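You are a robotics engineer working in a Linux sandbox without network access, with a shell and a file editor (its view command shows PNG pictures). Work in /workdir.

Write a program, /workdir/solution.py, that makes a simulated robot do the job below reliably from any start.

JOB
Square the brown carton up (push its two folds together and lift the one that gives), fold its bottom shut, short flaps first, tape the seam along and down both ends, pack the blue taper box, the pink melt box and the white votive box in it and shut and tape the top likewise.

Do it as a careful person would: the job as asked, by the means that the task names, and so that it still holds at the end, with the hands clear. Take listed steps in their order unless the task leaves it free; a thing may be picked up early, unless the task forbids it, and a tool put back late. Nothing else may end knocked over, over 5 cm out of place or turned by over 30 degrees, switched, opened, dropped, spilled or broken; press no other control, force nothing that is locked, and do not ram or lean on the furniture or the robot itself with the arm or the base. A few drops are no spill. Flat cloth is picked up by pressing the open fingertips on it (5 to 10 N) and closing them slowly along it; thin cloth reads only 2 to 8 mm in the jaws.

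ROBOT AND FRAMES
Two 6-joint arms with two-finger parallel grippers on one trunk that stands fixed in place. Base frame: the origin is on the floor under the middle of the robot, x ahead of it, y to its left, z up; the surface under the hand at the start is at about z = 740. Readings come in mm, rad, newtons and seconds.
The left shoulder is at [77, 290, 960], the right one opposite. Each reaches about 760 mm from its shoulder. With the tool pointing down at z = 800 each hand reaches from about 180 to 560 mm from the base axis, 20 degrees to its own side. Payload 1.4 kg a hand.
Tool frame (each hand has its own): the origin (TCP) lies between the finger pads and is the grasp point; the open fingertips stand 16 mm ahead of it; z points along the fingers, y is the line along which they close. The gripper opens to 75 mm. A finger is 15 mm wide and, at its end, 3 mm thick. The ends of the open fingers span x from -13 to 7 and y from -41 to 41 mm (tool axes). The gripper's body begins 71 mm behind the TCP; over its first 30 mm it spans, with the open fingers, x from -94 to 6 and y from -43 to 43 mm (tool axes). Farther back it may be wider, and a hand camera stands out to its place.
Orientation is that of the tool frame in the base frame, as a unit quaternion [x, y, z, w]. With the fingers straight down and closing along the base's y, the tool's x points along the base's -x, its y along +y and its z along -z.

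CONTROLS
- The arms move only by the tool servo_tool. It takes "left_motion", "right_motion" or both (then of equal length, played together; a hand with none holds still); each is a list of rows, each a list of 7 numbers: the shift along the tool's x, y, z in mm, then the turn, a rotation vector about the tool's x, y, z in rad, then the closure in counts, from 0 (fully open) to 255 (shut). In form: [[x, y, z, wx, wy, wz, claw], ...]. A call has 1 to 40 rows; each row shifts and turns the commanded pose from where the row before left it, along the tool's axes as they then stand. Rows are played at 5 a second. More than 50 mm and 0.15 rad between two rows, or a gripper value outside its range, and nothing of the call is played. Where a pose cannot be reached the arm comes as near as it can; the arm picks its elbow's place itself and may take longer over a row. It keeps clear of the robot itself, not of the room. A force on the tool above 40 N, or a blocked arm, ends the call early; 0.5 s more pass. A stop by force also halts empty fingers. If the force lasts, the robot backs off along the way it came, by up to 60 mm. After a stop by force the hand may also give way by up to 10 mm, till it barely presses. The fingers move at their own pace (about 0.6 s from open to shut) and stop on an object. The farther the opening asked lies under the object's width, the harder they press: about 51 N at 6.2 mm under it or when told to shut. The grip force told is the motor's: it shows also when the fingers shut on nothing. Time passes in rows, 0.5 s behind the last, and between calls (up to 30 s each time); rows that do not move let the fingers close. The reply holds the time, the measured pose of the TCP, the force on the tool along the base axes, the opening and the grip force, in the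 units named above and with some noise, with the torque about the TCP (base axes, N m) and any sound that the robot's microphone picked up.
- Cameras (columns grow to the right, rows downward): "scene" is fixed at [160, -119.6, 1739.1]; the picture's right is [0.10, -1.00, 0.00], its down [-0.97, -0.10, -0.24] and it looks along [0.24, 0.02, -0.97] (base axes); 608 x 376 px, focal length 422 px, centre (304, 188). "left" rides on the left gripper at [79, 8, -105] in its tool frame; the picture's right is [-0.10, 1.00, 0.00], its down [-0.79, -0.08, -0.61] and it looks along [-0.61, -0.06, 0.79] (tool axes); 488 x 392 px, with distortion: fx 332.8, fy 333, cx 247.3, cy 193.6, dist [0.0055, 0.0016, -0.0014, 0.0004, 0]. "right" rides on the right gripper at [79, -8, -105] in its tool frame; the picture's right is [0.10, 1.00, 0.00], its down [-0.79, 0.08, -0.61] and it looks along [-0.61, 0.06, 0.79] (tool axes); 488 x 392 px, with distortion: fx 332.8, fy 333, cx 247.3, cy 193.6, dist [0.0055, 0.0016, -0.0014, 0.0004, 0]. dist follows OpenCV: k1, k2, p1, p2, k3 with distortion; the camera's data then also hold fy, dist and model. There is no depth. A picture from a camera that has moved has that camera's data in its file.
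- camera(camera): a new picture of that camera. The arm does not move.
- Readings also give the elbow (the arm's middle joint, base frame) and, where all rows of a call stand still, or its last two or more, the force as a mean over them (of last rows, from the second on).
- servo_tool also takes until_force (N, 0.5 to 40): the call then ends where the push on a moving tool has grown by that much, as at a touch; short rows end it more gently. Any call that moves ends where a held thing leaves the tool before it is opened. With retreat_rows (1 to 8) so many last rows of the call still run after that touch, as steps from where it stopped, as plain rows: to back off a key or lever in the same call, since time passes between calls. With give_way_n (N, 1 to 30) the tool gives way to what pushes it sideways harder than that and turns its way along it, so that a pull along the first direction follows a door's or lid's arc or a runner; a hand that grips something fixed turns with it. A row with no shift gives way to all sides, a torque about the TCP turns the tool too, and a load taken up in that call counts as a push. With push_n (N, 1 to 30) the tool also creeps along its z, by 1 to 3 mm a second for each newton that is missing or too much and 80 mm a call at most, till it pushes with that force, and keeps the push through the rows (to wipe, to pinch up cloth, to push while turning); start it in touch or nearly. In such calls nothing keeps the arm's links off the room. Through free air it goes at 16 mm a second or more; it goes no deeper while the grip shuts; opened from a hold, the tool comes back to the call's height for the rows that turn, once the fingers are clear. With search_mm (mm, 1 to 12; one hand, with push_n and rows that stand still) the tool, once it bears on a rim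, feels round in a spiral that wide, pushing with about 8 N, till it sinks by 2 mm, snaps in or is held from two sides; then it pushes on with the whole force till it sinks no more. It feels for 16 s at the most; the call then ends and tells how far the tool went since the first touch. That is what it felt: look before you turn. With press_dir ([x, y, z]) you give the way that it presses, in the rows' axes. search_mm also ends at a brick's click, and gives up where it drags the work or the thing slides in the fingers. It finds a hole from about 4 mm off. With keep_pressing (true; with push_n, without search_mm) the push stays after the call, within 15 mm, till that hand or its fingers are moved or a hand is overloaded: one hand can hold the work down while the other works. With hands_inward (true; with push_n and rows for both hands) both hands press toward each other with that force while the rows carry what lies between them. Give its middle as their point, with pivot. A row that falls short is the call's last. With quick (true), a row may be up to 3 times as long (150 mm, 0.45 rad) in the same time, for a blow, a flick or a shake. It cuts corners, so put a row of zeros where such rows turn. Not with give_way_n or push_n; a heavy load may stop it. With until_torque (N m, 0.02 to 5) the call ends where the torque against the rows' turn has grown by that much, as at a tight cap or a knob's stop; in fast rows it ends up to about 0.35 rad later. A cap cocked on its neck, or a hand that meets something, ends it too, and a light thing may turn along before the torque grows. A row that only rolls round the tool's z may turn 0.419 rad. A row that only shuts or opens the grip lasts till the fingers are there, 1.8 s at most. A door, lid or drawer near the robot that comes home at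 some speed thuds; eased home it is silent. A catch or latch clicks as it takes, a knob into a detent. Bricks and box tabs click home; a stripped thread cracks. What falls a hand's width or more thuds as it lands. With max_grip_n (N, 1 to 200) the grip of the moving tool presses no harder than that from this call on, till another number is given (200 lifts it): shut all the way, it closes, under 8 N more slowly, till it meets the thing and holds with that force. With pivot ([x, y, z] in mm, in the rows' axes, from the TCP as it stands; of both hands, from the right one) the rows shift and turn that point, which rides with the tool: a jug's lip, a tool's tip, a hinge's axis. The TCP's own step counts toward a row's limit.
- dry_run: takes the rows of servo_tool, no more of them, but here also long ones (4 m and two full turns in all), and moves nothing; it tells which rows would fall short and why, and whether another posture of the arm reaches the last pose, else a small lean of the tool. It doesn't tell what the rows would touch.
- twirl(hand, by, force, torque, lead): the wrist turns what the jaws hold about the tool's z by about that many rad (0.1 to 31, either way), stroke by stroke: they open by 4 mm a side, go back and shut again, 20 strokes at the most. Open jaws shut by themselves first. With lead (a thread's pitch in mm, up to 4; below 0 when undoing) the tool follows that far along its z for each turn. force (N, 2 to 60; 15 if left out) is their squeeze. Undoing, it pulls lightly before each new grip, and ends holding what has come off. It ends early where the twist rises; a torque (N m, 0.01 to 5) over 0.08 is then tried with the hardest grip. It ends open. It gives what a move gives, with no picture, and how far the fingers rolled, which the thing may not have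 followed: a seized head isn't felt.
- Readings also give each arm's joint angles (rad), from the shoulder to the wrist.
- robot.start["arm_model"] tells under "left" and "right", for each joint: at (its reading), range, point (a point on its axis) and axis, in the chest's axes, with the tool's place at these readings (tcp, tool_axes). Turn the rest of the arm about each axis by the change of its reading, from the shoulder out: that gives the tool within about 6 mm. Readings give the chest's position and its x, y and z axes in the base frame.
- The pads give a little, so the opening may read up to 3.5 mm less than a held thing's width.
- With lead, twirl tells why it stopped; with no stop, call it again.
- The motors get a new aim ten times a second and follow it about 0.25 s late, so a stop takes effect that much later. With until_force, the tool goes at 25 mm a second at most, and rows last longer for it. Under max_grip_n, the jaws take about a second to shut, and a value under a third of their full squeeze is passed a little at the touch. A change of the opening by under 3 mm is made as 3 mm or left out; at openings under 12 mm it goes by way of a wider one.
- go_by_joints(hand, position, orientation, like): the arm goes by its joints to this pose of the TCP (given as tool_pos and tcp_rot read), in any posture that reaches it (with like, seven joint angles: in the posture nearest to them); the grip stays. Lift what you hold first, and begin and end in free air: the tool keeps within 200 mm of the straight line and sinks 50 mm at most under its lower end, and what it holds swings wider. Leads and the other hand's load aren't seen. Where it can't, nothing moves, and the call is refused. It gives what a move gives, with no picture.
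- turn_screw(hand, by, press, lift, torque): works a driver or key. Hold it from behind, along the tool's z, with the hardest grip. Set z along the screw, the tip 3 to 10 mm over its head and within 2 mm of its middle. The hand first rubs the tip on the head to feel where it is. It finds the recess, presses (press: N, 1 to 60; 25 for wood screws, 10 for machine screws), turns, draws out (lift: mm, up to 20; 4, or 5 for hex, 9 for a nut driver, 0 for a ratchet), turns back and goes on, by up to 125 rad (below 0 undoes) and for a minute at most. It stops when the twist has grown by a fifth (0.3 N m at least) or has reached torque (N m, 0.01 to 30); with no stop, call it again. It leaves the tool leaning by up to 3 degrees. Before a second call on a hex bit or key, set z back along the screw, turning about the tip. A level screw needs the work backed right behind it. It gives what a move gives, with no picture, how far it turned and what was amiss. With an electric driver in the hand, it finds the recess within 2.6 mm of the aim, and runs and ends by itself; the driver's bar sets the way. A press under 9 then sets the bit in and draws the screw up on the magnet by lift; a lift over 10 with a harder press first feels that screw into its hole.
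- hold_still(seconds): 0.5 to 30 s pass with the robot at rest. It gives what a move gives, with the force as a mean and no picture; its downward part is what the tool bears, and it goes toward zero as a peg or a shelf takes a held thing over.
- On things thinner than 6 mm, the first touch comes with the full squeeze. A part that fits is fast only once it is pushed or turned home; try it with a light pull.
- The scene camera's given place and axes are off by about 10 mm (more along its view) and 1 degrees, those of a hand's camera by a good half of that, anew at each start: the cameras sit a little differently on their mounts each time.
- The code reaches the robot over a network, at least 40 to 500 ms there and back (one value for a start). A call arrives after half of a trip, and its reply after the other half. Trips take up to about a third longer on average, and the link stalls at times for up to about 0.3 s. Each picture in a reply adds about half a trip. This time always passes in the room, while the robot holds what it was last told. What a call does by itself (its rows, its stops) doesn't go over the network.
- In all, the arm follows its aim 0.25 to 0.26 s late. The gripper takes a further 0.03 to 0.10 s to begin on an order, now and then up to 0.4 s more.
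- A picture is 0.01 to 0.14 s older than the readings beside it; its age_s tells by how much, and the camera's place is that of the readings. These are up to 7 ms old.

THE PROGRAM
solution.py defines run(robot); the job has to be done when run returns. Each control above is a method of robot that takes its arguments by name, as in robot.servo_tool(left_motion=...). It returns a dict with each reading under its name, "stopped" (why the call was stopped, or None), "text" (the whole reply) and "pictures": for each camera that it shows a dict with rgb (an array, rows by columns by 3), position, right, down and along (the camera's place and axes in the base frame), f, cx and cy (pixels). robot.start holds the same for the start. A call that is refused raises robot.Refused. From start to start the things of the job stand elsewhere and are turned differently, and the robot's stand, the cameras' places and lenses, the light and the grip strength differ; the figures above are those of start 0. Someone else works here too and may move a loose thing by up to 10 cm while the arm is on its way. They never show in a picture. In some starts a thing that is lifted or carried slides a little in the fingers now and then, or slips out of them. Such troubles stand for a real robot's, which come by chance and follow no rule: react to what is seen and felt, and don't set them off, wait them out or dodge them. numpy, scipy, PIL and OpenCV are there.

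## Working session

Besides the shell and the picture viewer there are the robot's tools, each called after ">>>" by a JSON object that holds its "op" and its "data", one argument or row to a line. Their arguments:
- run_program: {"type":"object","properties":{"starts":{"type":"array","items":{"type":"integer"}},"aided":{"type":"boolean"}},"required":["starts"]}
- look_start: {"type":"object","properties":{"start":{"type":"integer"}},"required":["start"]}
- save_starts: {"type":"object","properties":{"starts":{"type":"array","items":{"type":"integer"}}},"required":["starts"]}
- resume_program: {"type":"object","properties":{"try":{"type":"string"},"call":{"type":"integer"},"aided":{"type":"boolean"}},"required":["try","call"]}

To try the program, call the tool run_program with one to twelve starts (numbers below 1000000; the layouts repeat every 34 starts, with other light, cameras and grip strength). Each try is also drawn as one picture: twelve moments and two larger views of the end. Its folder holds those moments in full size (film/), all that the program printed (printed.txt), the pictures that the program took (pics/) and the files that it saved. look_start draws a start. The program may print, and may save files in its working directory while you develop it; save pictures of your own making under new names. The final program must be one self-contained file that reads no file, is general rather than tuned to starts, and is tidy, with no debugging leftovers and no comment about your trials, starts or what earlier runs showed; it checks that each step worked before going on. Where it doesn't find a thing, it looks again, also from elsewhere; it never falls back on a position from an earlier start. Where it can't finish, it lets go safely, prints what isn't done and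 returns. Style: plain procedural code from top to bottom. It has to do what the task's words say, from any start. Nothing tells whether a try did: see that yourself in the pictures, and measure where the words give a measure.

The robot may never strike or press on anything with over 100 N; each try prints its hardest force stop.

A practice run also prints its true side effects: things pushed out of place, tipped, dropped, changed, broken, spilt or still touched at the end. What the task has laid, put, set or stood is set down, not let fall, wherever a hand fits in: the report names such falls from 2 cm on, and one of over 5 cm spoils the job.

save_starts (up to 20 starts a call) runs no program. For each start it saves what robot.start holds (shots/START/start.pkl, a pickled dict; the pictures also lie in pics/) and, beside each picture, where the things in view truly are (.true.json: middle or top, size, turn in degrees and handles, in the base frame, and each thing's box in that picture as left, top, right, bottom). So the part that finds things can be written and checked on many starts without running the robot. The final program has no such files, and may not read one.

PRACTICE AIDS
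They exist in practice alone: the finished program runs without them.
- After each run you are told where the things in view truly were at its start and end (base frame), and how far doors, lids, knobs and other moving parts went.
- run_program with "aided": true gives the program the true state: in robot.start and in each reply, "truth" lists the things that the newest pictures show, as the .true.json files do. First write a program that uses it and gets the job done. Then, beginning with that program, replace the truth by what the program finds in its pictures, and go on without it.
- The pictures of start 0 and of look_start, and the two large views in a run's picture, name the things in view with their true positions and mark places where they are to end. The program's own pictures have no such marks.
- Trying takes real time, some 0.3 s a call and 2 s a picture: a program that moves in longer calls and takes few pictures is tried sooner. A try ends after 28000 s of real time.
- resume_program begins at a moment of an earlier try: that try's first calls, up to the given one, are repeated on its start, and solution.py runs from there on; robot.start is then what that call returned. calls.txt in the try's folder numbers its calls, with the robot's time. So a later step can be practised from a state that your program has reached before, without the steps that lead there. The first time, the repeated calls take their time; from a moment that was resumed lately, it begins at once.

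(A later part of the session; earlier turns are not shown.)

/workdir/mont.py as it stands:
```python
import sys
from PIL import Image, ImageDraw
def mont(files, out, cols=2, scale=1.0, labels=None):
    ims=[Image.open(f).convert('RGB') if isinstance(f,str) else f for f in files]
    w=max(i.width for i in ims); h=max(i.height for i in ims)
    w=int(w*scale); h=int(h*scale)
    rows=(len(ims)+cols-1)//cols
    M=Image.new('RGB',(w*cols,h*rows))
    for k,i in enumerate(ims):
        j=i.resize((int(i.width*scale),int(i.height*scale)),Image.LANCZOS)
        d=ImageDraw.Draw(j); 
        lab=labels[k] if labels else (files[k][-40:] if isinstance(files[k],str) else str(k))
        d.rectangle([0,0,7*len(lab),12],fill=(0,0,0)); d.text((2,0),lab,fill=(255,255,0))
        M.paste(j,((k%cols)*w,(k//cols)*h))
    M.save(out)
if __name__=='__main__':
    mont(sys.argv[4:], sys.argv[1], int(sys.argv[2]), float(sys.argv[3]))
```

View /workdir/view/m2.png

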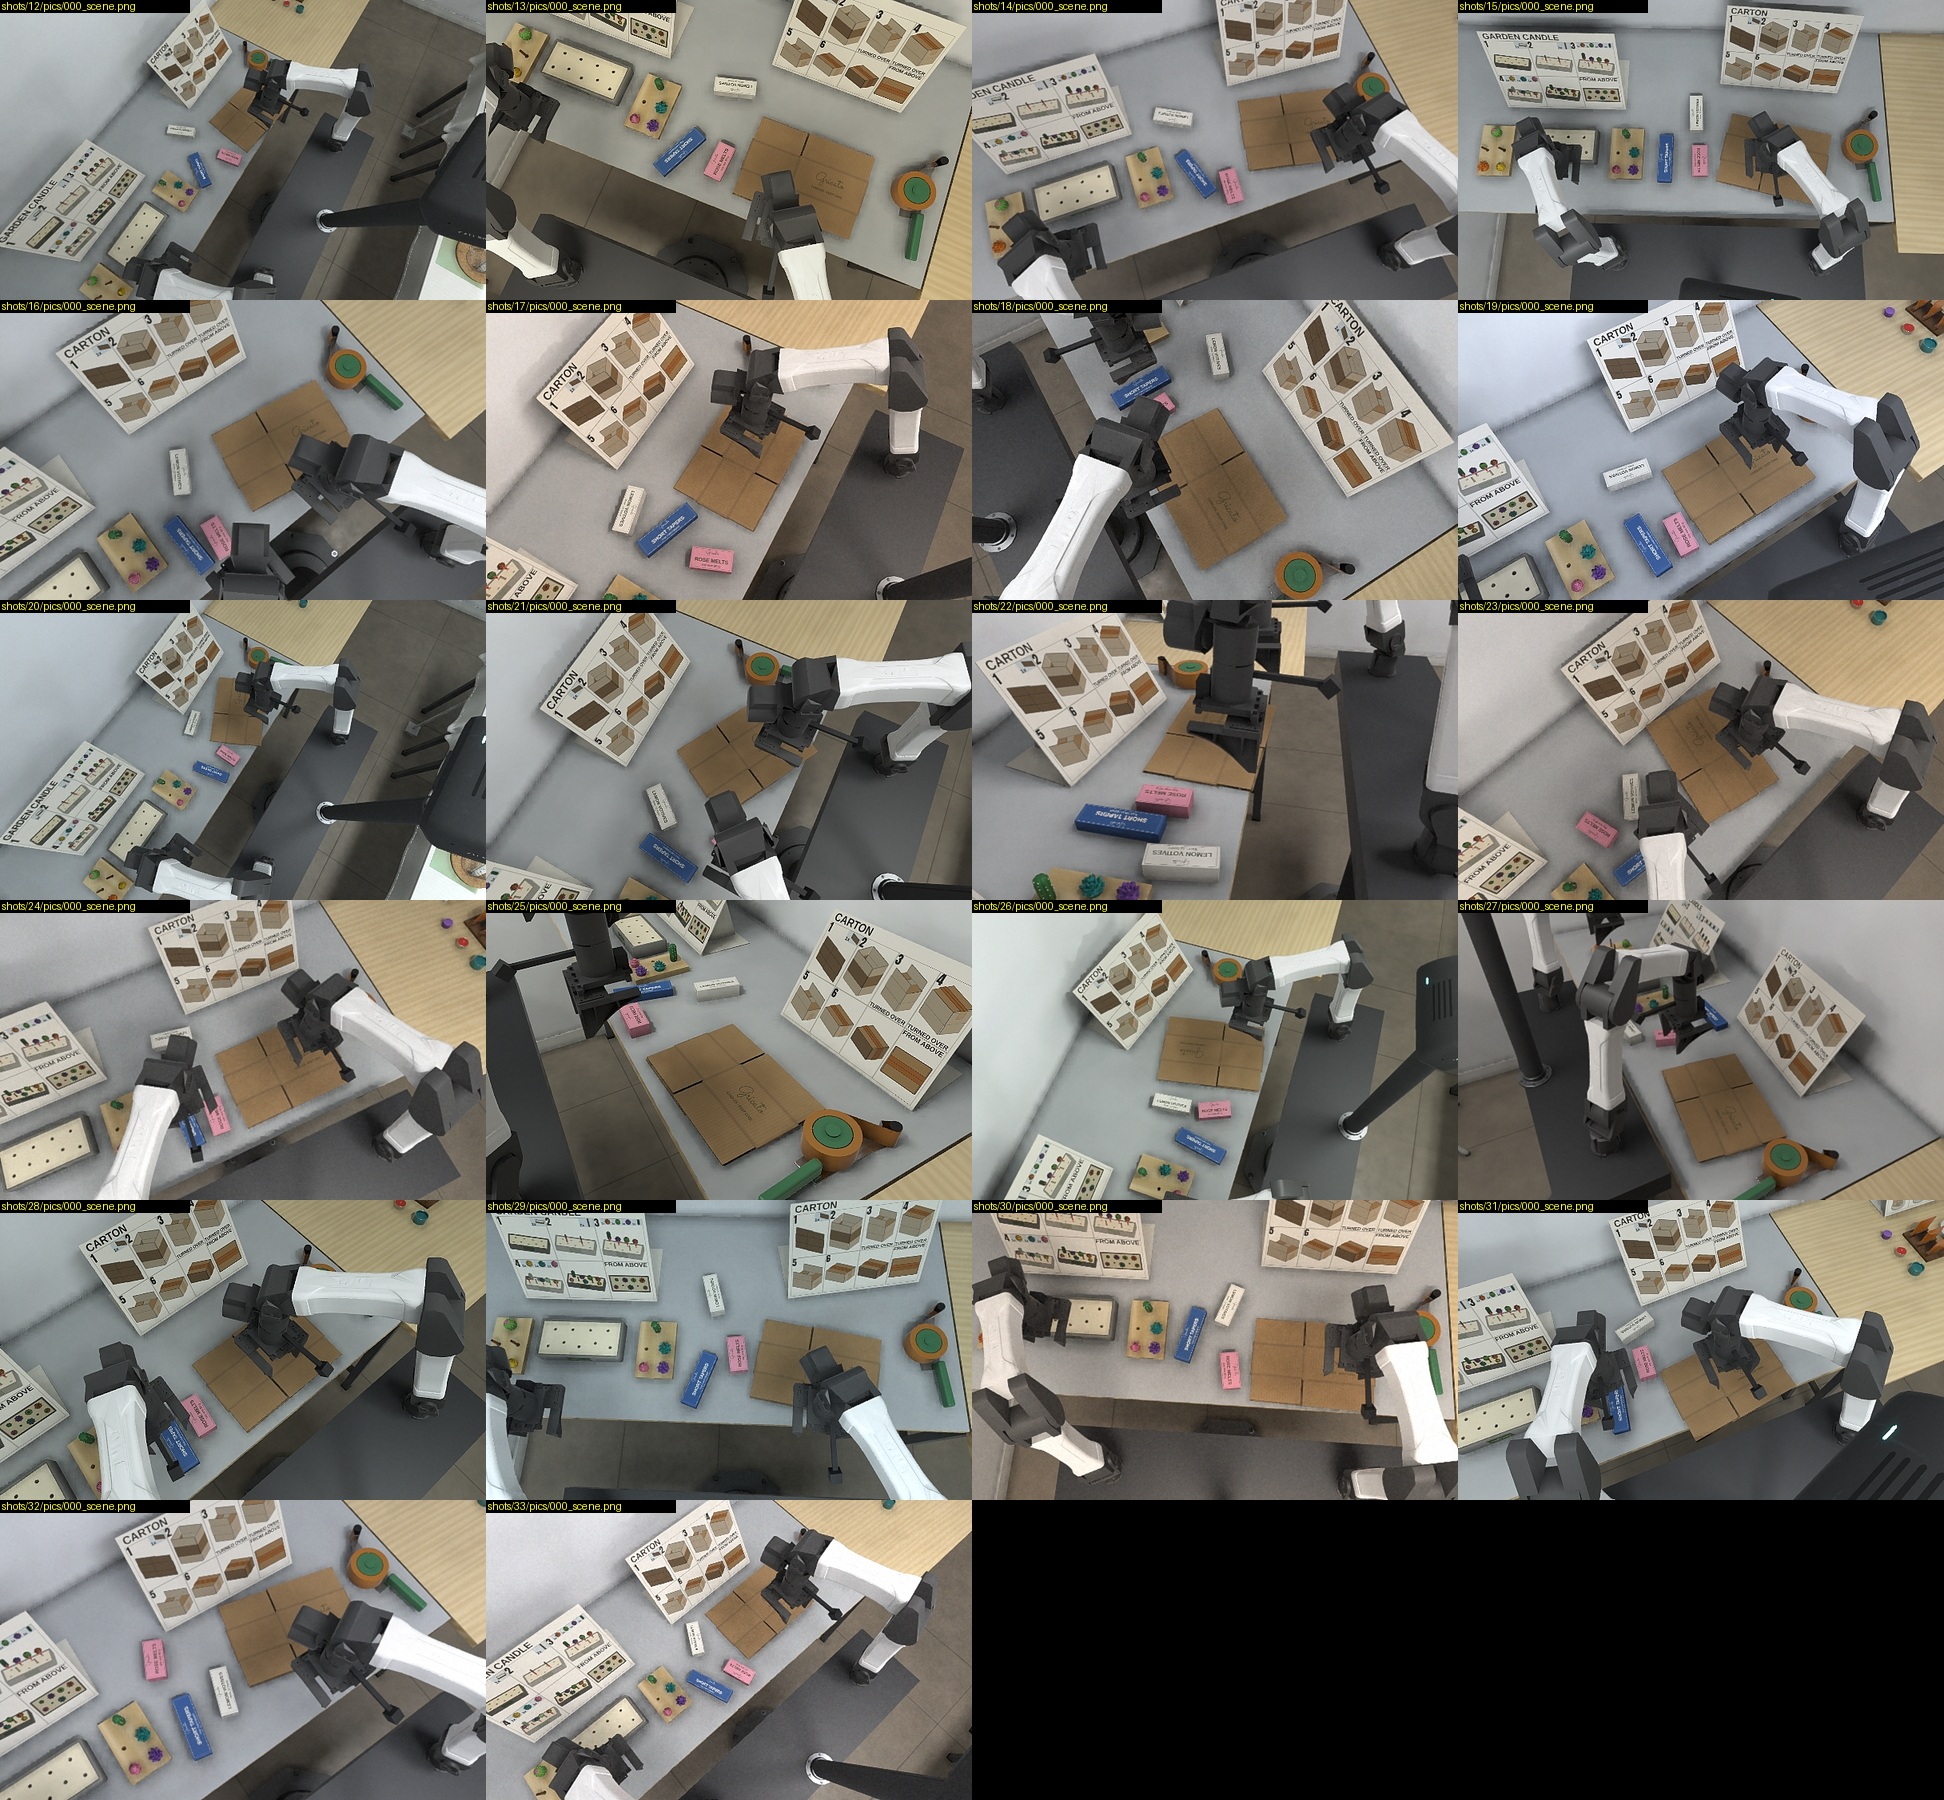

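```bash
cd /workdir; cat > lib0.py <<'EOF'
import math, time, json, pickle, os
import numpy as np
import cv2
from scipy.spatial.transform import Rotation as Rot
np.set_printoptions(precision=1, suppress=True, linewidth=160)
S = {}
def unit(v):
    v = np.asarray(v, float); return v / np.linalg.norm(v)
def frame(z, x):
    z = unit(z); x = np.asarray(x, float); x = unit(x - z * (x @ z))
    return np.column_stack([x, np.cross(z, x), z])
def rot(axis, deg):
    return Rot.from_rotvec(unit(axis) * math.radians(deg)).as_matrix()
DOWN = frame([0, 0, -1], [-1, 0, 0])
def pose(h):
    r = S['last']
    return np.array(r[h + '_tool_pos'], float), Rot.from_quat(r[h + '_tcp_rot']).as_matrix()
def begin(robot):
    S['robot'] = robot; S['last'] = robot.start
    S['cmd'] = {h: pose(h) for h in ('left', 'right')}
    S['claw'] = {'left': 0, 'right': 0}
def rows_to(p0, R0, way, step=30, turn=0.12):
    rows = []
    for p1, R1, claw in way:
        p1 = np.asarray(p1, float)
        rv = Rot.from_matrix(R0.T @ R1).as_rotvec()
        n = max(1, int(math.ceil(max(np.linalg.norm(p1 - p0) / step, np.linalg.norm(rv) / turn))))
        for k in range(n):
            Rk = R0 @ Rot.from_rotvec(rv * k / n).as_matrix()
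            rows.append([*(Rk.T @ (p1 - p0) / n).tolist(), *(rv / n).tolist(), claw])
        p0, R0 = p1, R1
    return rows
def move(h, p, R=None, claw=None, step=30, **kw):
    p0, R0 = S['cmd'][h]
    if R is None: R = R0
    if claw is not None: S['claw'][h] = claw
    rows = rows_to(p0, R0, [(p, R, S['claw'][h])], step)
    for i in range(0, len(rows), 40):
        S['last'] = S['robot'].servo_tool(**{h + '_motion': rows[i:i + 40]}, **kw)
    S['cmd'][h] = (np.asarray(p, float), R)
    q, Q = pose(h)
    print(h, 'cmd', np.asarray(p, float), 'err', q - p, 'rot', np.degrees(Rot.from_matrix(Q @ R.T).as_rotvec()), 'F', S['last'][h + '_ft_force'], S['last']['stopped'], list(S['last'].get('pictures', {})))
    return S['last']
EOF
cat > body.py <<'EOF'
def run(robot):
    print(os.getcwd(), os.listdir('.'), os.path.exists('/workdir/lib0.py'))
    begin(robot)
    print(list(robot.start.keys()))
    r = move('left', [250, 420, 1000], DOWN)
    print(r['text']); print(list(r.keys()))
    move('right', [330, -470, 950], DOWN)
    r = robot.camera(camera='right'); print(r['text'])
    robot.camera(camera='scene')
    move('right', [380, -490, 880], rot([0, 1, 0], 35) @ DOWN)
    robot.camera(camera='right')
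    move('right', [300, -490, 880], rot([0, 1, 0], 35) @ DOWN)
    robot.camera(camera='right')
    move('right', [460, -490, 880], rot([0, 1, 0], 35) @ DOWN)
    robot.camera(camera='right')
    move('right', [420, -380, 850], rot([0, 0, 1], -90) @ DOWN)
    robot.camera(camera='right')
    move('right', [480, -400, 810], rot([0, 0, 1], -90) @ DOWN)
    robot.camera(camera='right')
    move('right', [330, -400, 810], rot([0, 0, 1], -90) @ DOWN)
    robot.camera(camera='right')
    move('right', [330, -400, 950], DOWN)
    for i in range(4):
        move('right', [330, -400, 950], DOWN)
EOF
cat lib0.py body.py > solution.py
```

```text
(no output)
```

>>> {"op": "run_program", "data": {
  "starts": [0],
  "aided": true
}}

```text
start 0: the program ran to its end; ended at 25 s after 21 calls; force stops 0; side effects: none; picture: runs/004_start0/film.png
truly, at the start (base frame, mm): brown carton middle [378.0, -105.0, 742.0], turned -90.0 degrees; blue taper box middle [374.0, 208.0, 753.0], turned 2.0 degrees; brown carton inside top [333.0, -105.0, 818.0], turned -90.0 degrees; pink melt box middle [308.0, 113.0, 757.0], turned 13.0 degrees; white votive box middle [562.0, 83.0, 760.0], turned 116.0 degrees; brown carton left bottom flap middle [293.0, -75.0, 748.0], turned to 0.0 degrees (shut 90.0, open 0.0); brown carton front bottom flap middle [289.0, -105.0, 742.0], turned to 0.0 degrees (shut 90.0, open 0.0); brown carton left wall middle [378.0, -75.0, 748.0], turned to 2.0 degrees (shut 90.0, open 0.0); brown carton back bottom flap middle [289.0, -255.0, 751.0], turned to 0.0 degrees (shut 90.0, open 0.0); purple wax rosette middle [348.0, 286.0, 766.0], turned 132.0 degrees; brown carton back wall middle [378.0, -255.0, 751.0], turned to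 178.0 degrees (shut 90.0, open 0.0); brown carton left top flap middle [463.0, -75.0, 748.0], turned to 0.0 degrees (shut 90.0, open 0.0); teal wax rosette middle [408.0, 286.0, 766.0], turned -154.0 degrees; brown carton front top flap middle [467.0, -105.0, 742.0], turned to 0.0 degrees (shut 90.0, open 0.0); brown carton back top flap middle [467.0, -255.0, 751.0], turned to 0.0 degrees (shut 90.0, open 0.0); pink wax bloom middle [348.0, 344.0, 766.0], turned 95.0 degrees
truly, at the end (base frame, mm): brown carton middle [378.0, -105.0, 742.0], turned -90.0 degrees; blue taper box middle [374.0, 208.0, 753.0], turned 2.0 degrees; brown carton inside top [333.0, -105.0, 818.0], turned -90.0 degrees; pink melt box middle [308.0, 113.0, 757.0], turned 13.0 degrees; white votive box middle [562.0, 83.0, 760.0], turned 116.0 degrees; brown carton right bottom flap middle [293.0, -285.0, 744.0], turned to -0.0 degrees (shut 90.0, open 0.0); brown carton back bottom flap middle [289.0, -255.0, 751.0], turned to 0.0 degrees (shut 90.0, open 0.0); pink wax bloom middle [348.0, 344.0, 766.0], turned 95.0 degrees; brown carton right wall middle [378.0, -285.0, 744.0], turned to 2.0 degrees (shut 90.0, open 0.0); brown carton back wall middle [378.0, -255.0, 751.0], turned to 178.0 degrees (shut 90.0, open 0.0); purple wax rosette middle [348.0, 286.0, 766.0], turned 132.0 degrees; green tape gun middle [412.0, -493.0, 769.0], turned 6.0 degrees; teal wax rosette middle [408.0, 286.0, 766.0], turned -154.0 degrees; plant board middle [408.0, 315.0, 750.0], turned -90.0 degrees; tall wax cactus middle [468.0, 315.0, 782.0], turned -117.0 degrees; concrete candle trough middle [428.0, 540.0, 763.0], turned -90.0 degrees
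truly, parts that move: brown carton left bottom flap turns from 90 (shut) to 0 (open) degrees: 0 at the start, 0 to 0 on the way, 0 at the end; brown carton front bottom flap turns from 90 (shut) to 0 (open) degrees: 0 at the start, 0 to 0 on the way, 0 at the end; brown carton left wall turns from 90 (shut) to 0 (open) degrees: 2 at the start, 2 to 2 on the way, 2 at the end; brown carton back bottom flap turns from 90 (shut) to 0 (open) degrees: 0 at the start, 0 to 0 on the way, 0 at the end; brown carton back wall turns from 90 (shut) to 0 (open) degrees: 178 at the start, 178 to 178 on the way, 178 at the end; brown carton left top flap turns from 90 (shut) to 0 (open) degrees: 0 at the start, 0 to 0 on the way, 0 at the end; brown carton front top flap turns from 90 (shut) to 0 (open) degrees: 0 at the start, 0 to 0 on the way, 0 at the end; brown carton back top flap turns from 90 (shut) to 0 (open) degrees: 0 at the start, 0 to 0 on the way, 0 at the end
 None []
time_s: 2.8
left_tool_pos: [252.0, 416.5, 996.9]
left_tcp_rot: [-0.014, 1.0, 0.002, 0.009]
left_ft_force: [-1.4, -1.8, -3.0]
left_moment: [0.02, -0.09, 0.09]
left_gripper_width: 74.9
left_finger_force: 0.1
left_joint angles: [-0.466, -0.047, 0.0, 1.803, 1.368, 1.567, -0.436]
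left_elbow: [66.9, 303.0, 1224.2]
right_tool_pos: [309.4, -122.2, 950.5]
right_tcp_rot: [-0.008, 1.0, 0.01, 0.002]
right_ft_force: [0.0, -0.7, -0.2]
right_moment: [0.02, 0.02, 0.03]
right_gripper_width: 74.9
right_finger_force: 0.1
right_joint angles: [0.539, 0.265, 0.0, 1.641, 1.223, 1.555, 0.524]
right_elbow: [137.1, -254.0, 1215.1]
left joints allow a turn about the tool's z of: [1.571, -2.793]
chest position: [-0.1, 0.0, 960.1]
chest axes: [[1.0, 0.0, 0.0], [0.0, 1.0, 0.0], [0.0, 0.0, 1.0]]
['stopped', 'text', 'time_s', 'left_tool_pos', 'left_tcp_rot', 'left_ft_force', 'left_moment', 'left_gripper_width', 'left_finger_force', 'left_joint angles', 'left_elbow', 'right_tool_pos', 'right_tcp_rot', 'right_ft_force', 'right_moment', 'right_gripper_width', 'right_finger_force', 'right_joint angles', 'right_elbow', "left joints allow a turn about the tool's z of", 'chest position', 'chest axes', 'truth', 'pictures']
right cmd [ 330. -470.  950.] err [1.4 2.2 0.7] rot [-0.8 -1.1 -1.6] F [-4.3, 3.7, -1.7] None []
taken
right cmd [ 380. -490.  880.] err [-22.8   8.4  30.2] rot [  0.4 -17.6   0. ] F [-6.6, 2.7, -1.7] None []
right cmd [ 300. -490.  880.] err [-23.9  17.1   8.2] rot [  1.5 -13.3  -1.4] F [4.1, -1.9, -1.0] None []
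right cmd [ 460. -490.  880.] err [-101.4    4.    32.4] rot [ -1.  -17.3   0.8] F [-6.6, 1.9, -0.8] None []
right cmd [ 420. -380.  850.] err [-99.5  12.6  16.7] rot [  1.2 -13.9   2. ] F [1.0, -2.2, 0.9] None []
right cmd [ 480. -400.  810.] err [-93.1  15.3  36.5] rot [  0.6 -15.3   0.8] F [-3.1, -0.3, 0.5] None []
right cmd [ 330. -400.  810.] err [-80.7  11.8  -6.4] rot [  0.8 -13.3  -1.4] F [3.0, -1.4, -1.3] None []
right cmd [ 330. -400.  950.] err [-116.9   11.9  -17.5] rot [  0.9 -15.8  -1.7] F [0.0, -0.7, -3.5] None []
right cmd [ 330. -400.  950.] err [-117.4   11.9  -17.4] rot [  0.9 -15.6  -1.3] F [0.3, -1.6, -2.2] None []
right cmd [ 330. -400.  950.] err [-117.3   11.9  -17.3] rot [  0.9 -15.6  -1.3] F [-0.6, -0.4, -3.2] None []
right cmd [ 330. -400.  950.] err [-117.2   11.9  -17.2] rot [  0.9 -15.6  -1.3] F [-1.0, -1.4, -2.9] None []
right cmd [ 330. -400.  950.] err [-117.1   11.8  -17.1] rot [  0.9 -15.6  -1.3] F [0.3, -0.9, -1.5] None []
```

```bash
cd /workdir; ls -R runs/004_start0; head -5 runs/004_start0/printed.txt; cat runs/004_start0/calls.txt | head -30; python3 mont.py view/m.png 3 1.2 runs/004_start0/pics/*right.png runs/004_start0/pics/*scene.png; grep -h -o '{"name": "green tape[^}]*}' runs/004_start0/pics/*.true.json | head
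```

```text
runs/004_start0:
calls.txt
film
film.png
pics
printed.txt
solution.py

runs/004_start0/film:
00_0s.png
01_0s.png
02_6s.png
03_6s.png
04_6s.png
05_6s.png
06_15s.png
07_15s.png
08_22s.png
09_22s.png
10_25s.png
11_25s.png

runs/004_start0/pics:
000_left.json
000_left.png
000_right.json
000_right.png
000_scene.json
000_scene.png
004_right.json
004_right.png
005_scene.json
005_scene.png
007_right.json
007_right.png
009_right.json
009_right.png
011_right.json
011_right.png
014_right.json
014_right.png
016_right.json
016_right.png
018_right.json
018_right.png
/workdir/runs/004_start0 ['.link', 'solution.py', 'printed.txt', 'pics'] True
['stopped', 'text', 'time_s', 'left_tool_pos', 'left_tcp_rot', 'left_ft_force', 'left_moment', 'left_gripper_width', 'left_finger_force', 'left_joint angles', 'left_elbow', 'right_tool_pos', 'right_tcp_rot', 'right_ft_force', 'right_moment', 'right_gripper_width', 'right_finger_force', 'right_joint angles', 'right_elbow', 'chest position', 'chest axes', 'truth', 'pictures', 'arm_model']
left cmd [ 250.  420. 1000.] err [ 2.  -3.5 -3.1] rot [ 0.2 -1.   1.6] F [-1.4, -1.8, -3.0] None []
time_s: 2.8
left_tool_pos: [252.0, 416.5, 996.9]
1 2.8 s servo_tool
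2 5.8 s servo_tool
3 6.0 s camera
4 6.3 s camera
5 7.8 s servo_tool
6 7.9 s camera
7 9.3 s servo_tool
8 9.4 s camera
9 10.9 s servo_tool
10 11.1 s camera
11 14.6 s servo_tool
12 14.7 s camera
13 16.0 s servo_tool
14 16.2 s camera
15 17.9 s servo_tool
16 18.0 s camera
17 21.7 s servo_tool
18 22.6 s servo_tool
19 23.4 s servo_tool
20 24.3 s servo_tool
21 25.1 s servo_toolgrep: runs/004_start0/pics/*.true.json: No such file or directory
```

View /workdir/view/m.png

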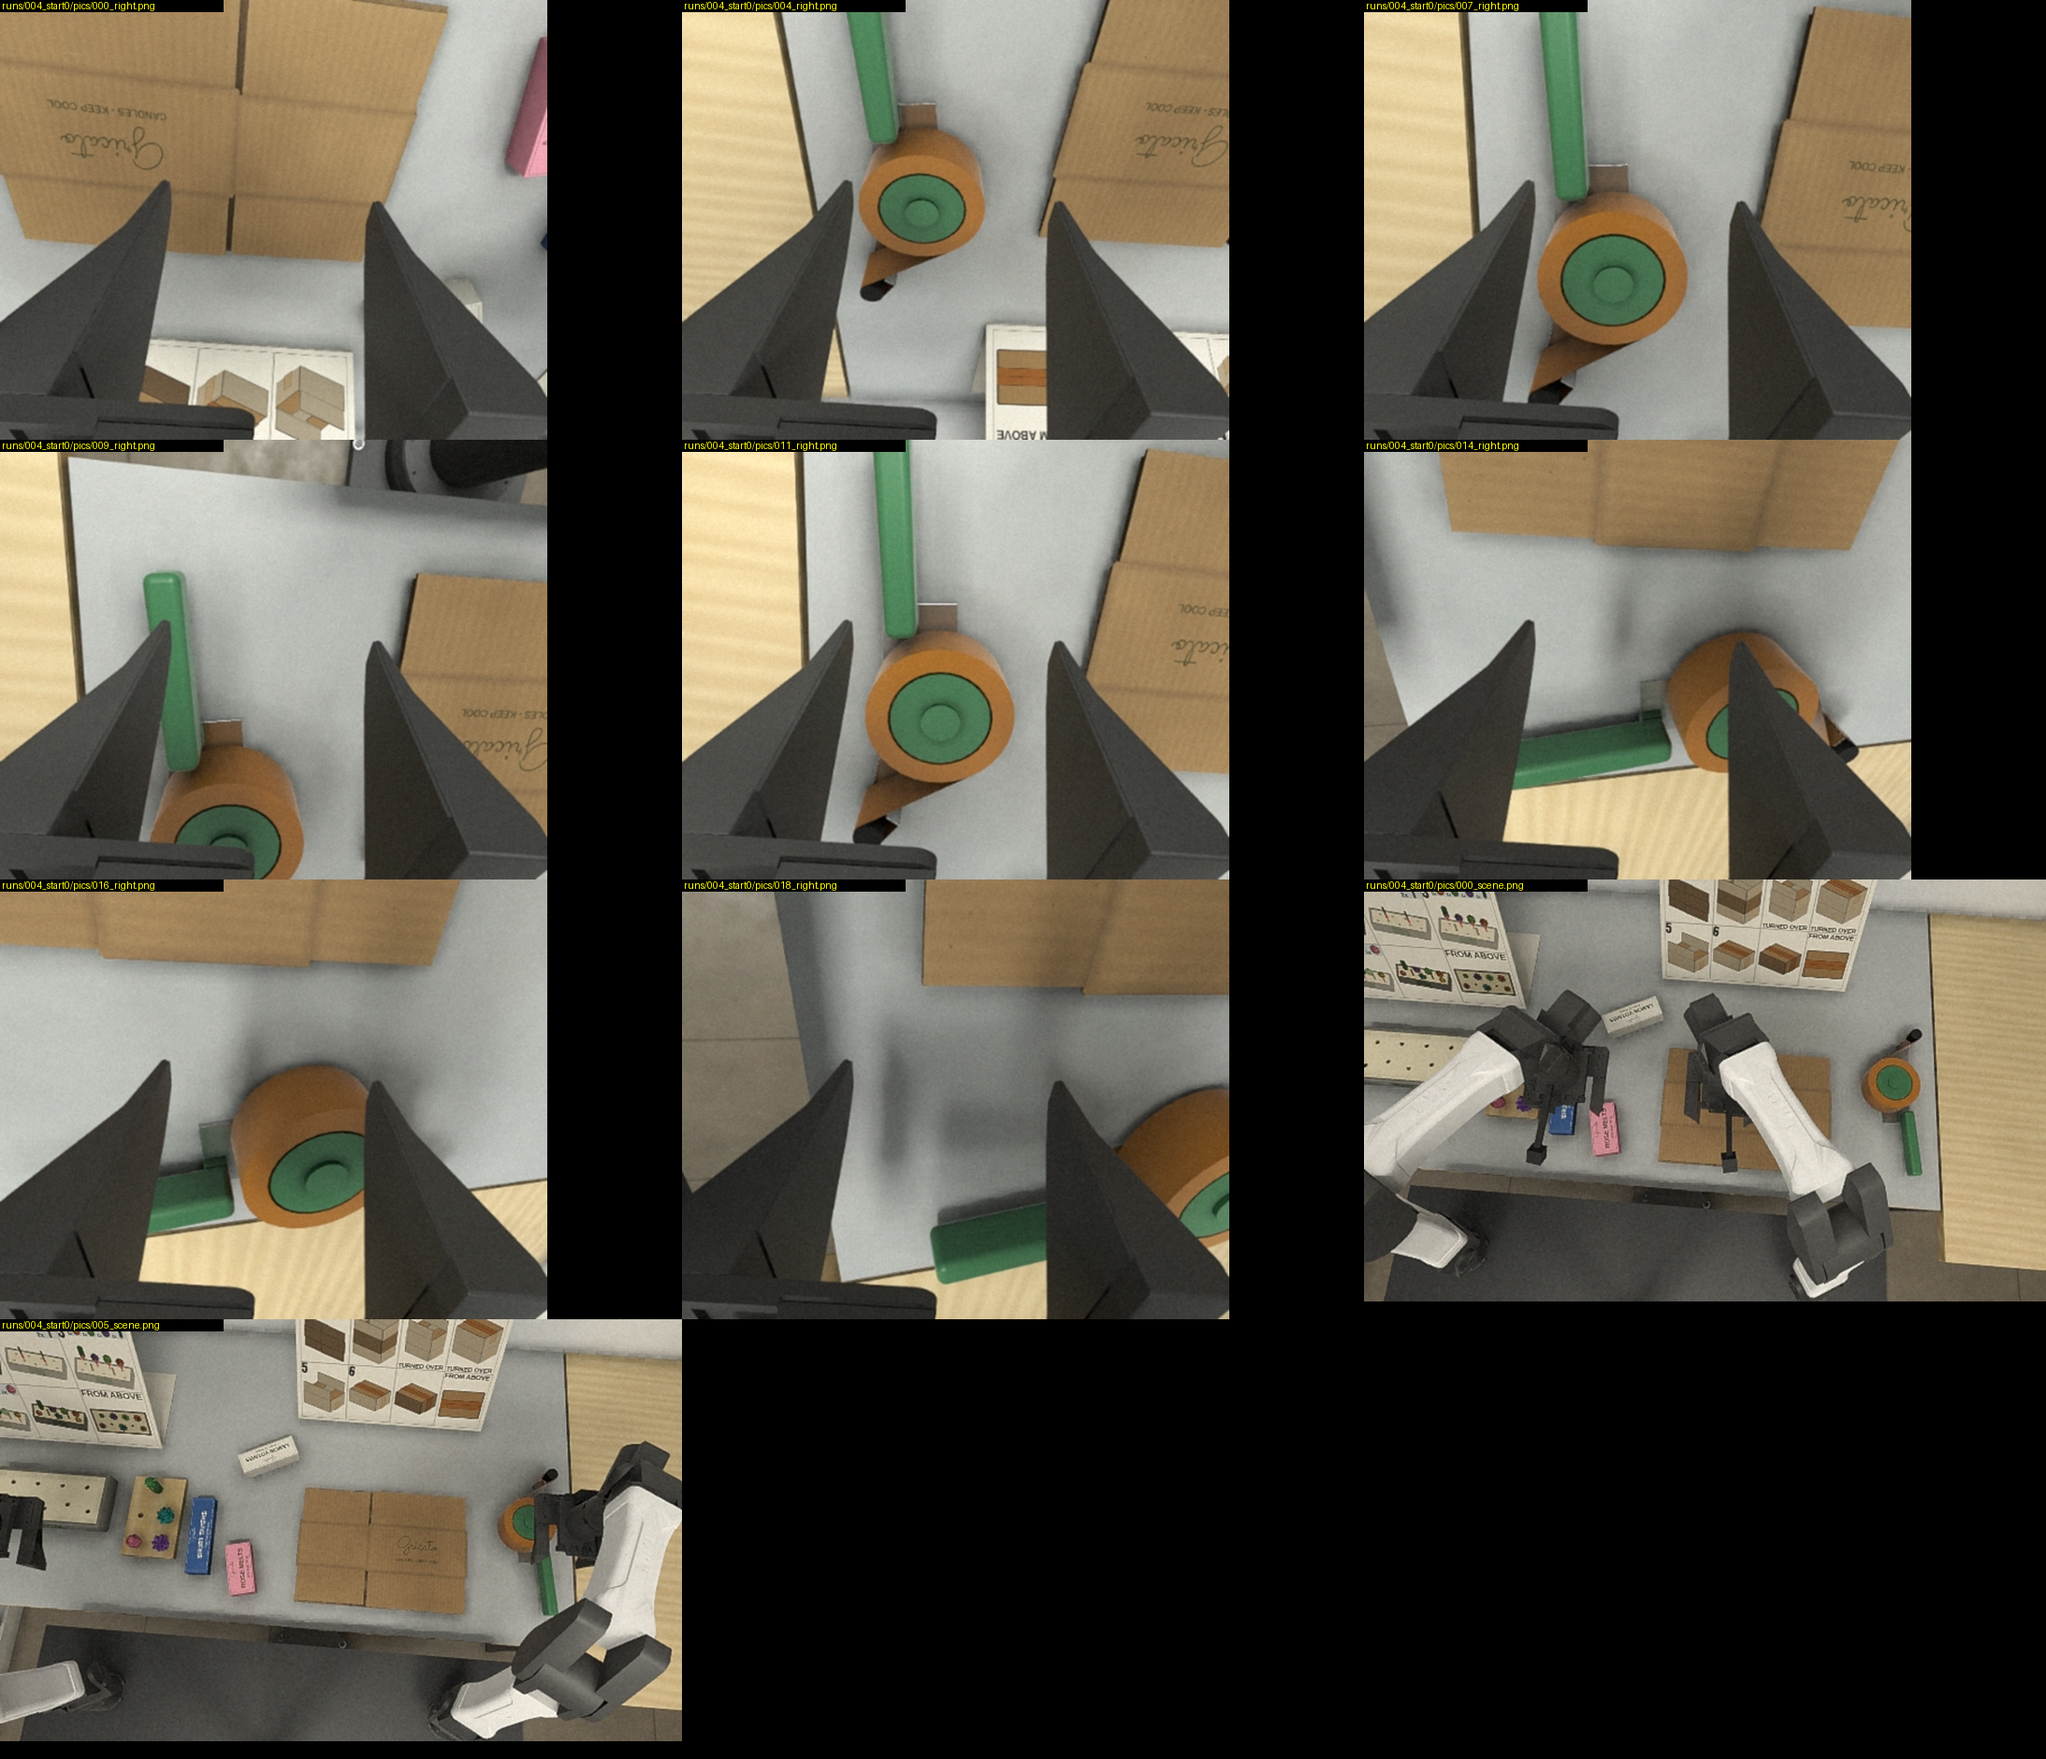

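View /workdir/runs/004_start0/film.png

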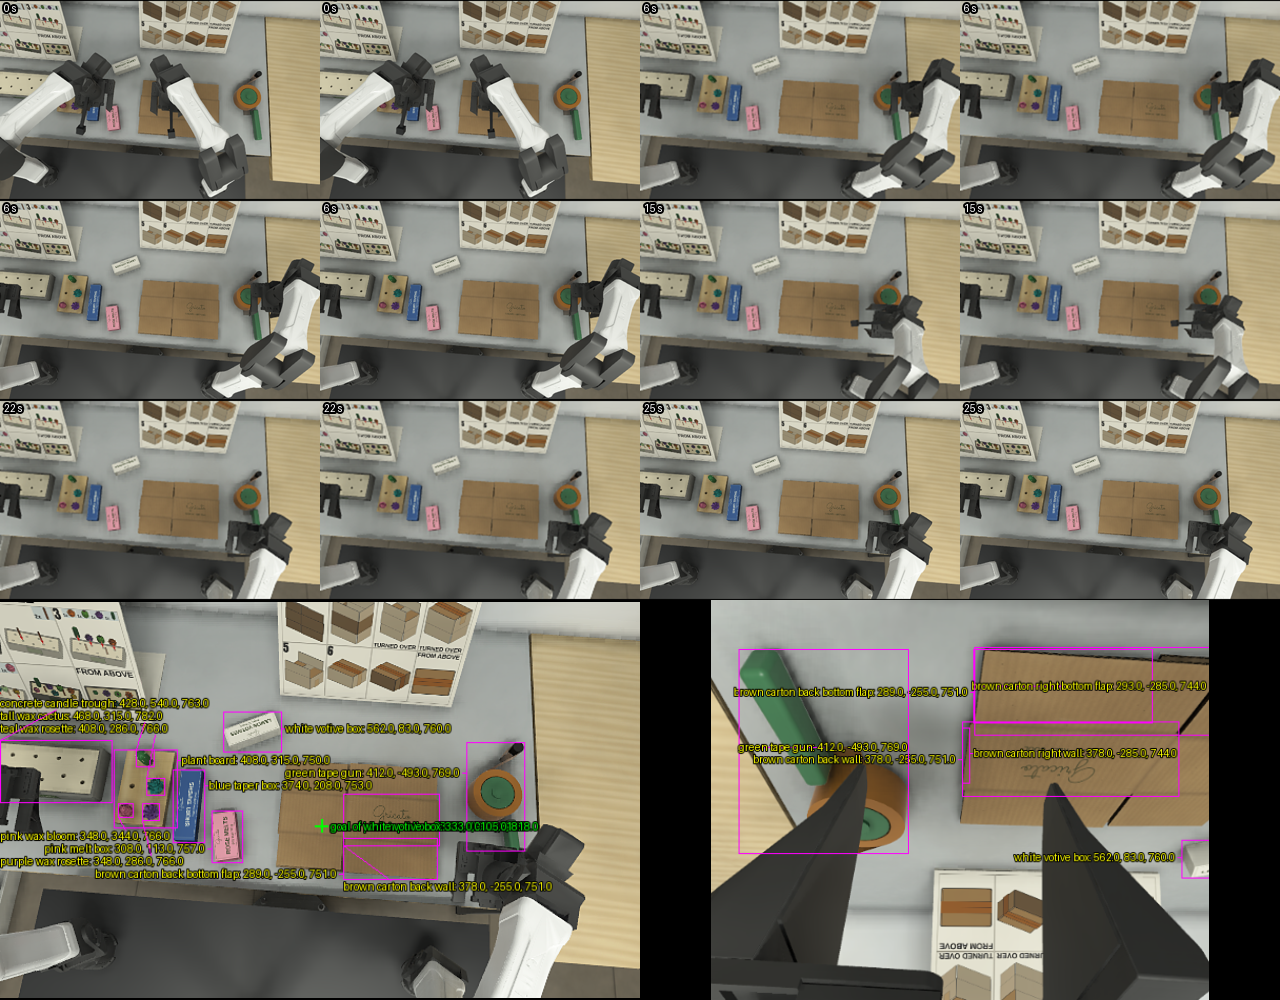

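```bash
cd /workdir; cat > kin.py <<'EOF'
import numpy as np, math, pickle
from scipy.spatial.transform import Rotation as Rot
np.set_printoptions(precision=2, suppress=True, linewidth=160)
def rodr(a,t):
    K=np.array([[0,-a[2],a[1]],[a[2],0,-a[0]],[-a[1],a[0],0]])
    return np.eye(3)+math.sin(t)*K+(1-math.cos(t))*K@K
J=[0,1,3,4,5,6]
def load(s=0):
    d=pickle.load(open(f'/workdir/shots/{s}/start.pkl','rb'))
    M={}
    for h in('left','right'):
        m=d['arm_model'][h]
        c=np.array(d['chest position'])
        M[h]=dict(at=np.array(m['at'])[J],rng=np.array(m['range'])[J],pt=np.array(m['point'])[J]+c,ax=np.array([a/np.linalg.norm(a) for a in np.array(m['axis'])[J]]),p=np.array(m['tcp'])+c,R=np.array(m['tool_axes']).T)
    return M,d
def fk(m,q):
    R=np.eye(3);t=np.zeros(3);pts=[];axs=[]
    for i in range(6):
        pts.append(R@m['pt'][i]+t);axs.append(R@m['ax'][i])
        Ri=rodr(m['ax'][i],q[i]-m['at'][i]);t=t+R@(m['pt'][i]-Ri@m['pt'][i]);R=R@Ri
    return R@m['p']+t,R@m['R'],np.array(pts),np.array(axs)
def ik(m,p,R,q0,it=60):
    q=np.array(q0,float)
    for k in range(it):
        pp,RR,pts,axs=fk(m,q)
        e=np.r_[p-pp,200*Rot.from_matrix(R@RR.T).as_rotvec()]
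        if np.linalg.norm(e)<0.05:break
        Jm=np.vstack([np.cross(axs,pp-pts).T,200*axs.T])
        dq=np.linalg.solve(Jm.T@Jm+30*np.eye(6),Jm.T@e)
        dq*=min(1,0.4/np.abs(dq).max())
        q=np.clip(q+dq,m['rng'][:,0],m['rng'][:,1])
    return q,np.linalg.norm(e)
def unit(v):
    v = np.asarray(v, float); return v / np.linalg.norm(v)
def frame(z, x):
    z = unit(z); x = np.asarray(x, float); x = unit(x - z * (x @ z))
    return np.column_stack([x, np.cross(z, x), z])
def rot(axis, deg):
    return Rot.from_rotvec(unit(axis) * math.radians(deg)).as_matrix()
DOWN = frame([0, 0, -1], [-1, 0, 0])
def margin(m,q): return np.degrees(np.minimum(q-m['rng'][:,0],m['rng'][:,1]-q).min())
if __name__=='__main__':
    M,d=load(0)
    for h in M:
        m=M[h]
        p,R,pts,axs=fk(m,np.zeros(6)); print(h,'zero',p,'\n',R,'\n',pts,'\n',axs)
        print(Rot.from_quat(d[h+'_tcp_rot']).as_matrix()-m['R'])
    print(fk(M['left'],np.array([-0.466, -0.047, 0.0, 1.803, 1.368, 1.567, -0.436])[J])[:2])
    m=M['right']
    print('pitch range (deg, + = fingers tilt back toward the shoulder) by radius and z')
    for z in (760,800,850,900,950,1000,1050):
        row=[]
        for r in (150,200,250,300,350,400,450,500,550,600):
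            ok=[a for a in range(-120,61,5) if ik(m,np.array([60+r,-300,z]),rot([0,1,0],a)@DOWN,m['at'])[1]<1]
            row.append('%4d..%3d'%(min(ok),max(ok)) if ok else '    -    ')
        print(z,' '.join(row))
EOF
time python3 kin.py
```

```text
left zero [  64.01  133.73 1543.12] 
 [[ 1.  0.  0.]
 [ 0. -0. -1.]
 [-0.  1.  0.]] 
 [[  59.9   300.    919.2 ]
 [  79.93  300.01  960.1 ]
 [  79.93  300.01 1224.12]
 [  19.99  299.95 1469.17]
 [ -19.43  300.01 1543.16]
 [  20.    264.78 1543.16]] 
 [[ 0.  0. -1.]
 [-0.  1.  0.]
 [-0.  1. -0.]
 [-0.  1.  0.]
 [-1. -0.  0.]
 [-0.  1. -0.]]
[[ 0. -0.  0.]
 [-0.  0.  0.]
 [-0.  0. -0.]]
right zero [  63.82 -133.63 1543.14] 
 [[ 1. -0. -0.]
 [ 0. -0.  1.]
 [-0. -1. -0.]] 
 [[  59.9  -300.    919.2 ]
 [  79.95 -299.99  960.1 ]
 [  79.84 -299.97 1224.11]
 [  19.87 -300.   1469.12]
 [ -19.68 -299.97 1543.11]
 [  19.82 -264.65 1543.13]] 
 [[ 0.  0.  1.]
 [-0.  1.  0.]
 [-0.  1.  0.]
 [-0.  1.  0.]
 [ 1.  0. -0.]
 [-0.  1. -0.]]
[[ 0. -0.  0.]
 [-0. -0.  0.]
 [-0.  0.  0.]]
(array([251.81, 416.59, 996.61]), array([[-1.  , -0.03,  0.02],
       [-0.03,  1.  ,  0.  ],
       [-0.02,  0.  , -1.  ]]))
pitch range (deg, + = fingers tilt back toward the shoulder) by radius and z
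760  -20.. 60  -30.. 60  -45.. 50  -55.. 40  -60.. 30  -65.. 20  -70.. 10  -80.. -5  -85..-15  -90..-30
800  -30.. 60  -35.. 55  -45.. 45  -60.. 35  -65.. 25  -70.. 15  -75..  5  -80.. -5  -85..-15  -95..-30
850  -45.. 60  -45.. 50  -55.. 40  -65.. 30  -75.. 20  -75.. 15  -80..  5  -85..-10  -90..-20  -95..-30
900  -50.. 50  -60.. 40  -65.. 30  -70.. 25  -80.. 15  -85..  5  -85..  0  -90..-10  -95..-25 -100..-35
950  -55.. 30  -70.. 25  -75.. 20  -80.. 15  -90..  5  -90..  0  -95..-10  -95..-15 -100..-30 -105..-40
1000  -65.. 10  -75.. 10  -90..  5  -90..  5 -100..  0 -100..-10 -100..-15 -100..-25 -105..-35 -110..-45
1050  -75..-10  -85.. -5 -100.. -5 -100..-10 -105..-10 -105..-15 -105..-20 -110..-30 -110..-40 -115..-50
real	0m21.201s
user	0m21.281s
sys	0m0.048s
```

```bash
cd /workdir; cat > cam.py <<'EOF'
import numpy as np, json, cv2
def loadcam(f):
    c=json.load(open(f[:-4]+'.json')); 
    for k in('position','right','down','along'): c[k]=np.array(c[k])
    c['rgb']=cv2.imread(f)[:,:,::-1]
    return c
def ray(c,u,v):
    x=(u-c['cx'])/c['f'];y=(v-c['cy'])/c.get('fy',c['f'])
    return c['right']*x+c['down']*y+c['along']
def onz(c,u,v,z):
    d=ray(c,u,v);return c['position']+d*(z-c['position'][2])/d[2]
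def proj(c,P):
    d=np.asarray(P,float)-c['position'];z=d@c['along']
    return np.stack([c['cx']+c['f']*(d@c['right'])/z,c['cy']+c.get('fy',c['f'])*(d@c['down'])/z],-1)
def ortho(c,z,x0,x1,y0,y1,s=3,grid=50):
    xs=np.arange(x1,x0,-1/s);ys=np.arange(y1,y0,-1/s)
    X,Y=np.meshgrid(xs,ys,indexing='ij')
    uv=proj(c,np.stack([X,Y,np.full_like(X,z)],-1)).astype(np.float32)
    im=cv2.remap(np.ascontiguousarray(c['rgb']),uv[...,0],uv[...,1],cv2.INTER_CUBIC)
    if grid:
        for x in range(int(np.ceil(x0/grid))*grid,int(x1),grid):
            r=int((x1-x)*s);cv2.line(im,(0,r),(im.shape[1],r),(0,0,255),1);cv2.putText(im,str(x),(0,r-2),0,0.4,(255,0,0))
        for y in range(int(np.ceil(y0/grid))*grid,int(y1),grid):
            r=int((y1-y)*s);cv2.line(im,(r,0),(r,im.shape[0]),(0,0,255),1);cv2.putText(im,str(y),(r,10),0,0.4,(255,0,0))
    return im
EOF
python3 -c "
from cam import *
ims=[]
for f,z in(('007_right',793),('009_right',782),('011_right',793),('005_scene',785)):
    c=loadcam('runs/004_start0/pics/%s.png'%f); ims.append(ortho(c,z,220,560,-560,-400,2.4))
cv2.imwrite('view/m.png',np.hstack(ims)[:,:,::-1])
"
```

```text
(no output)
```

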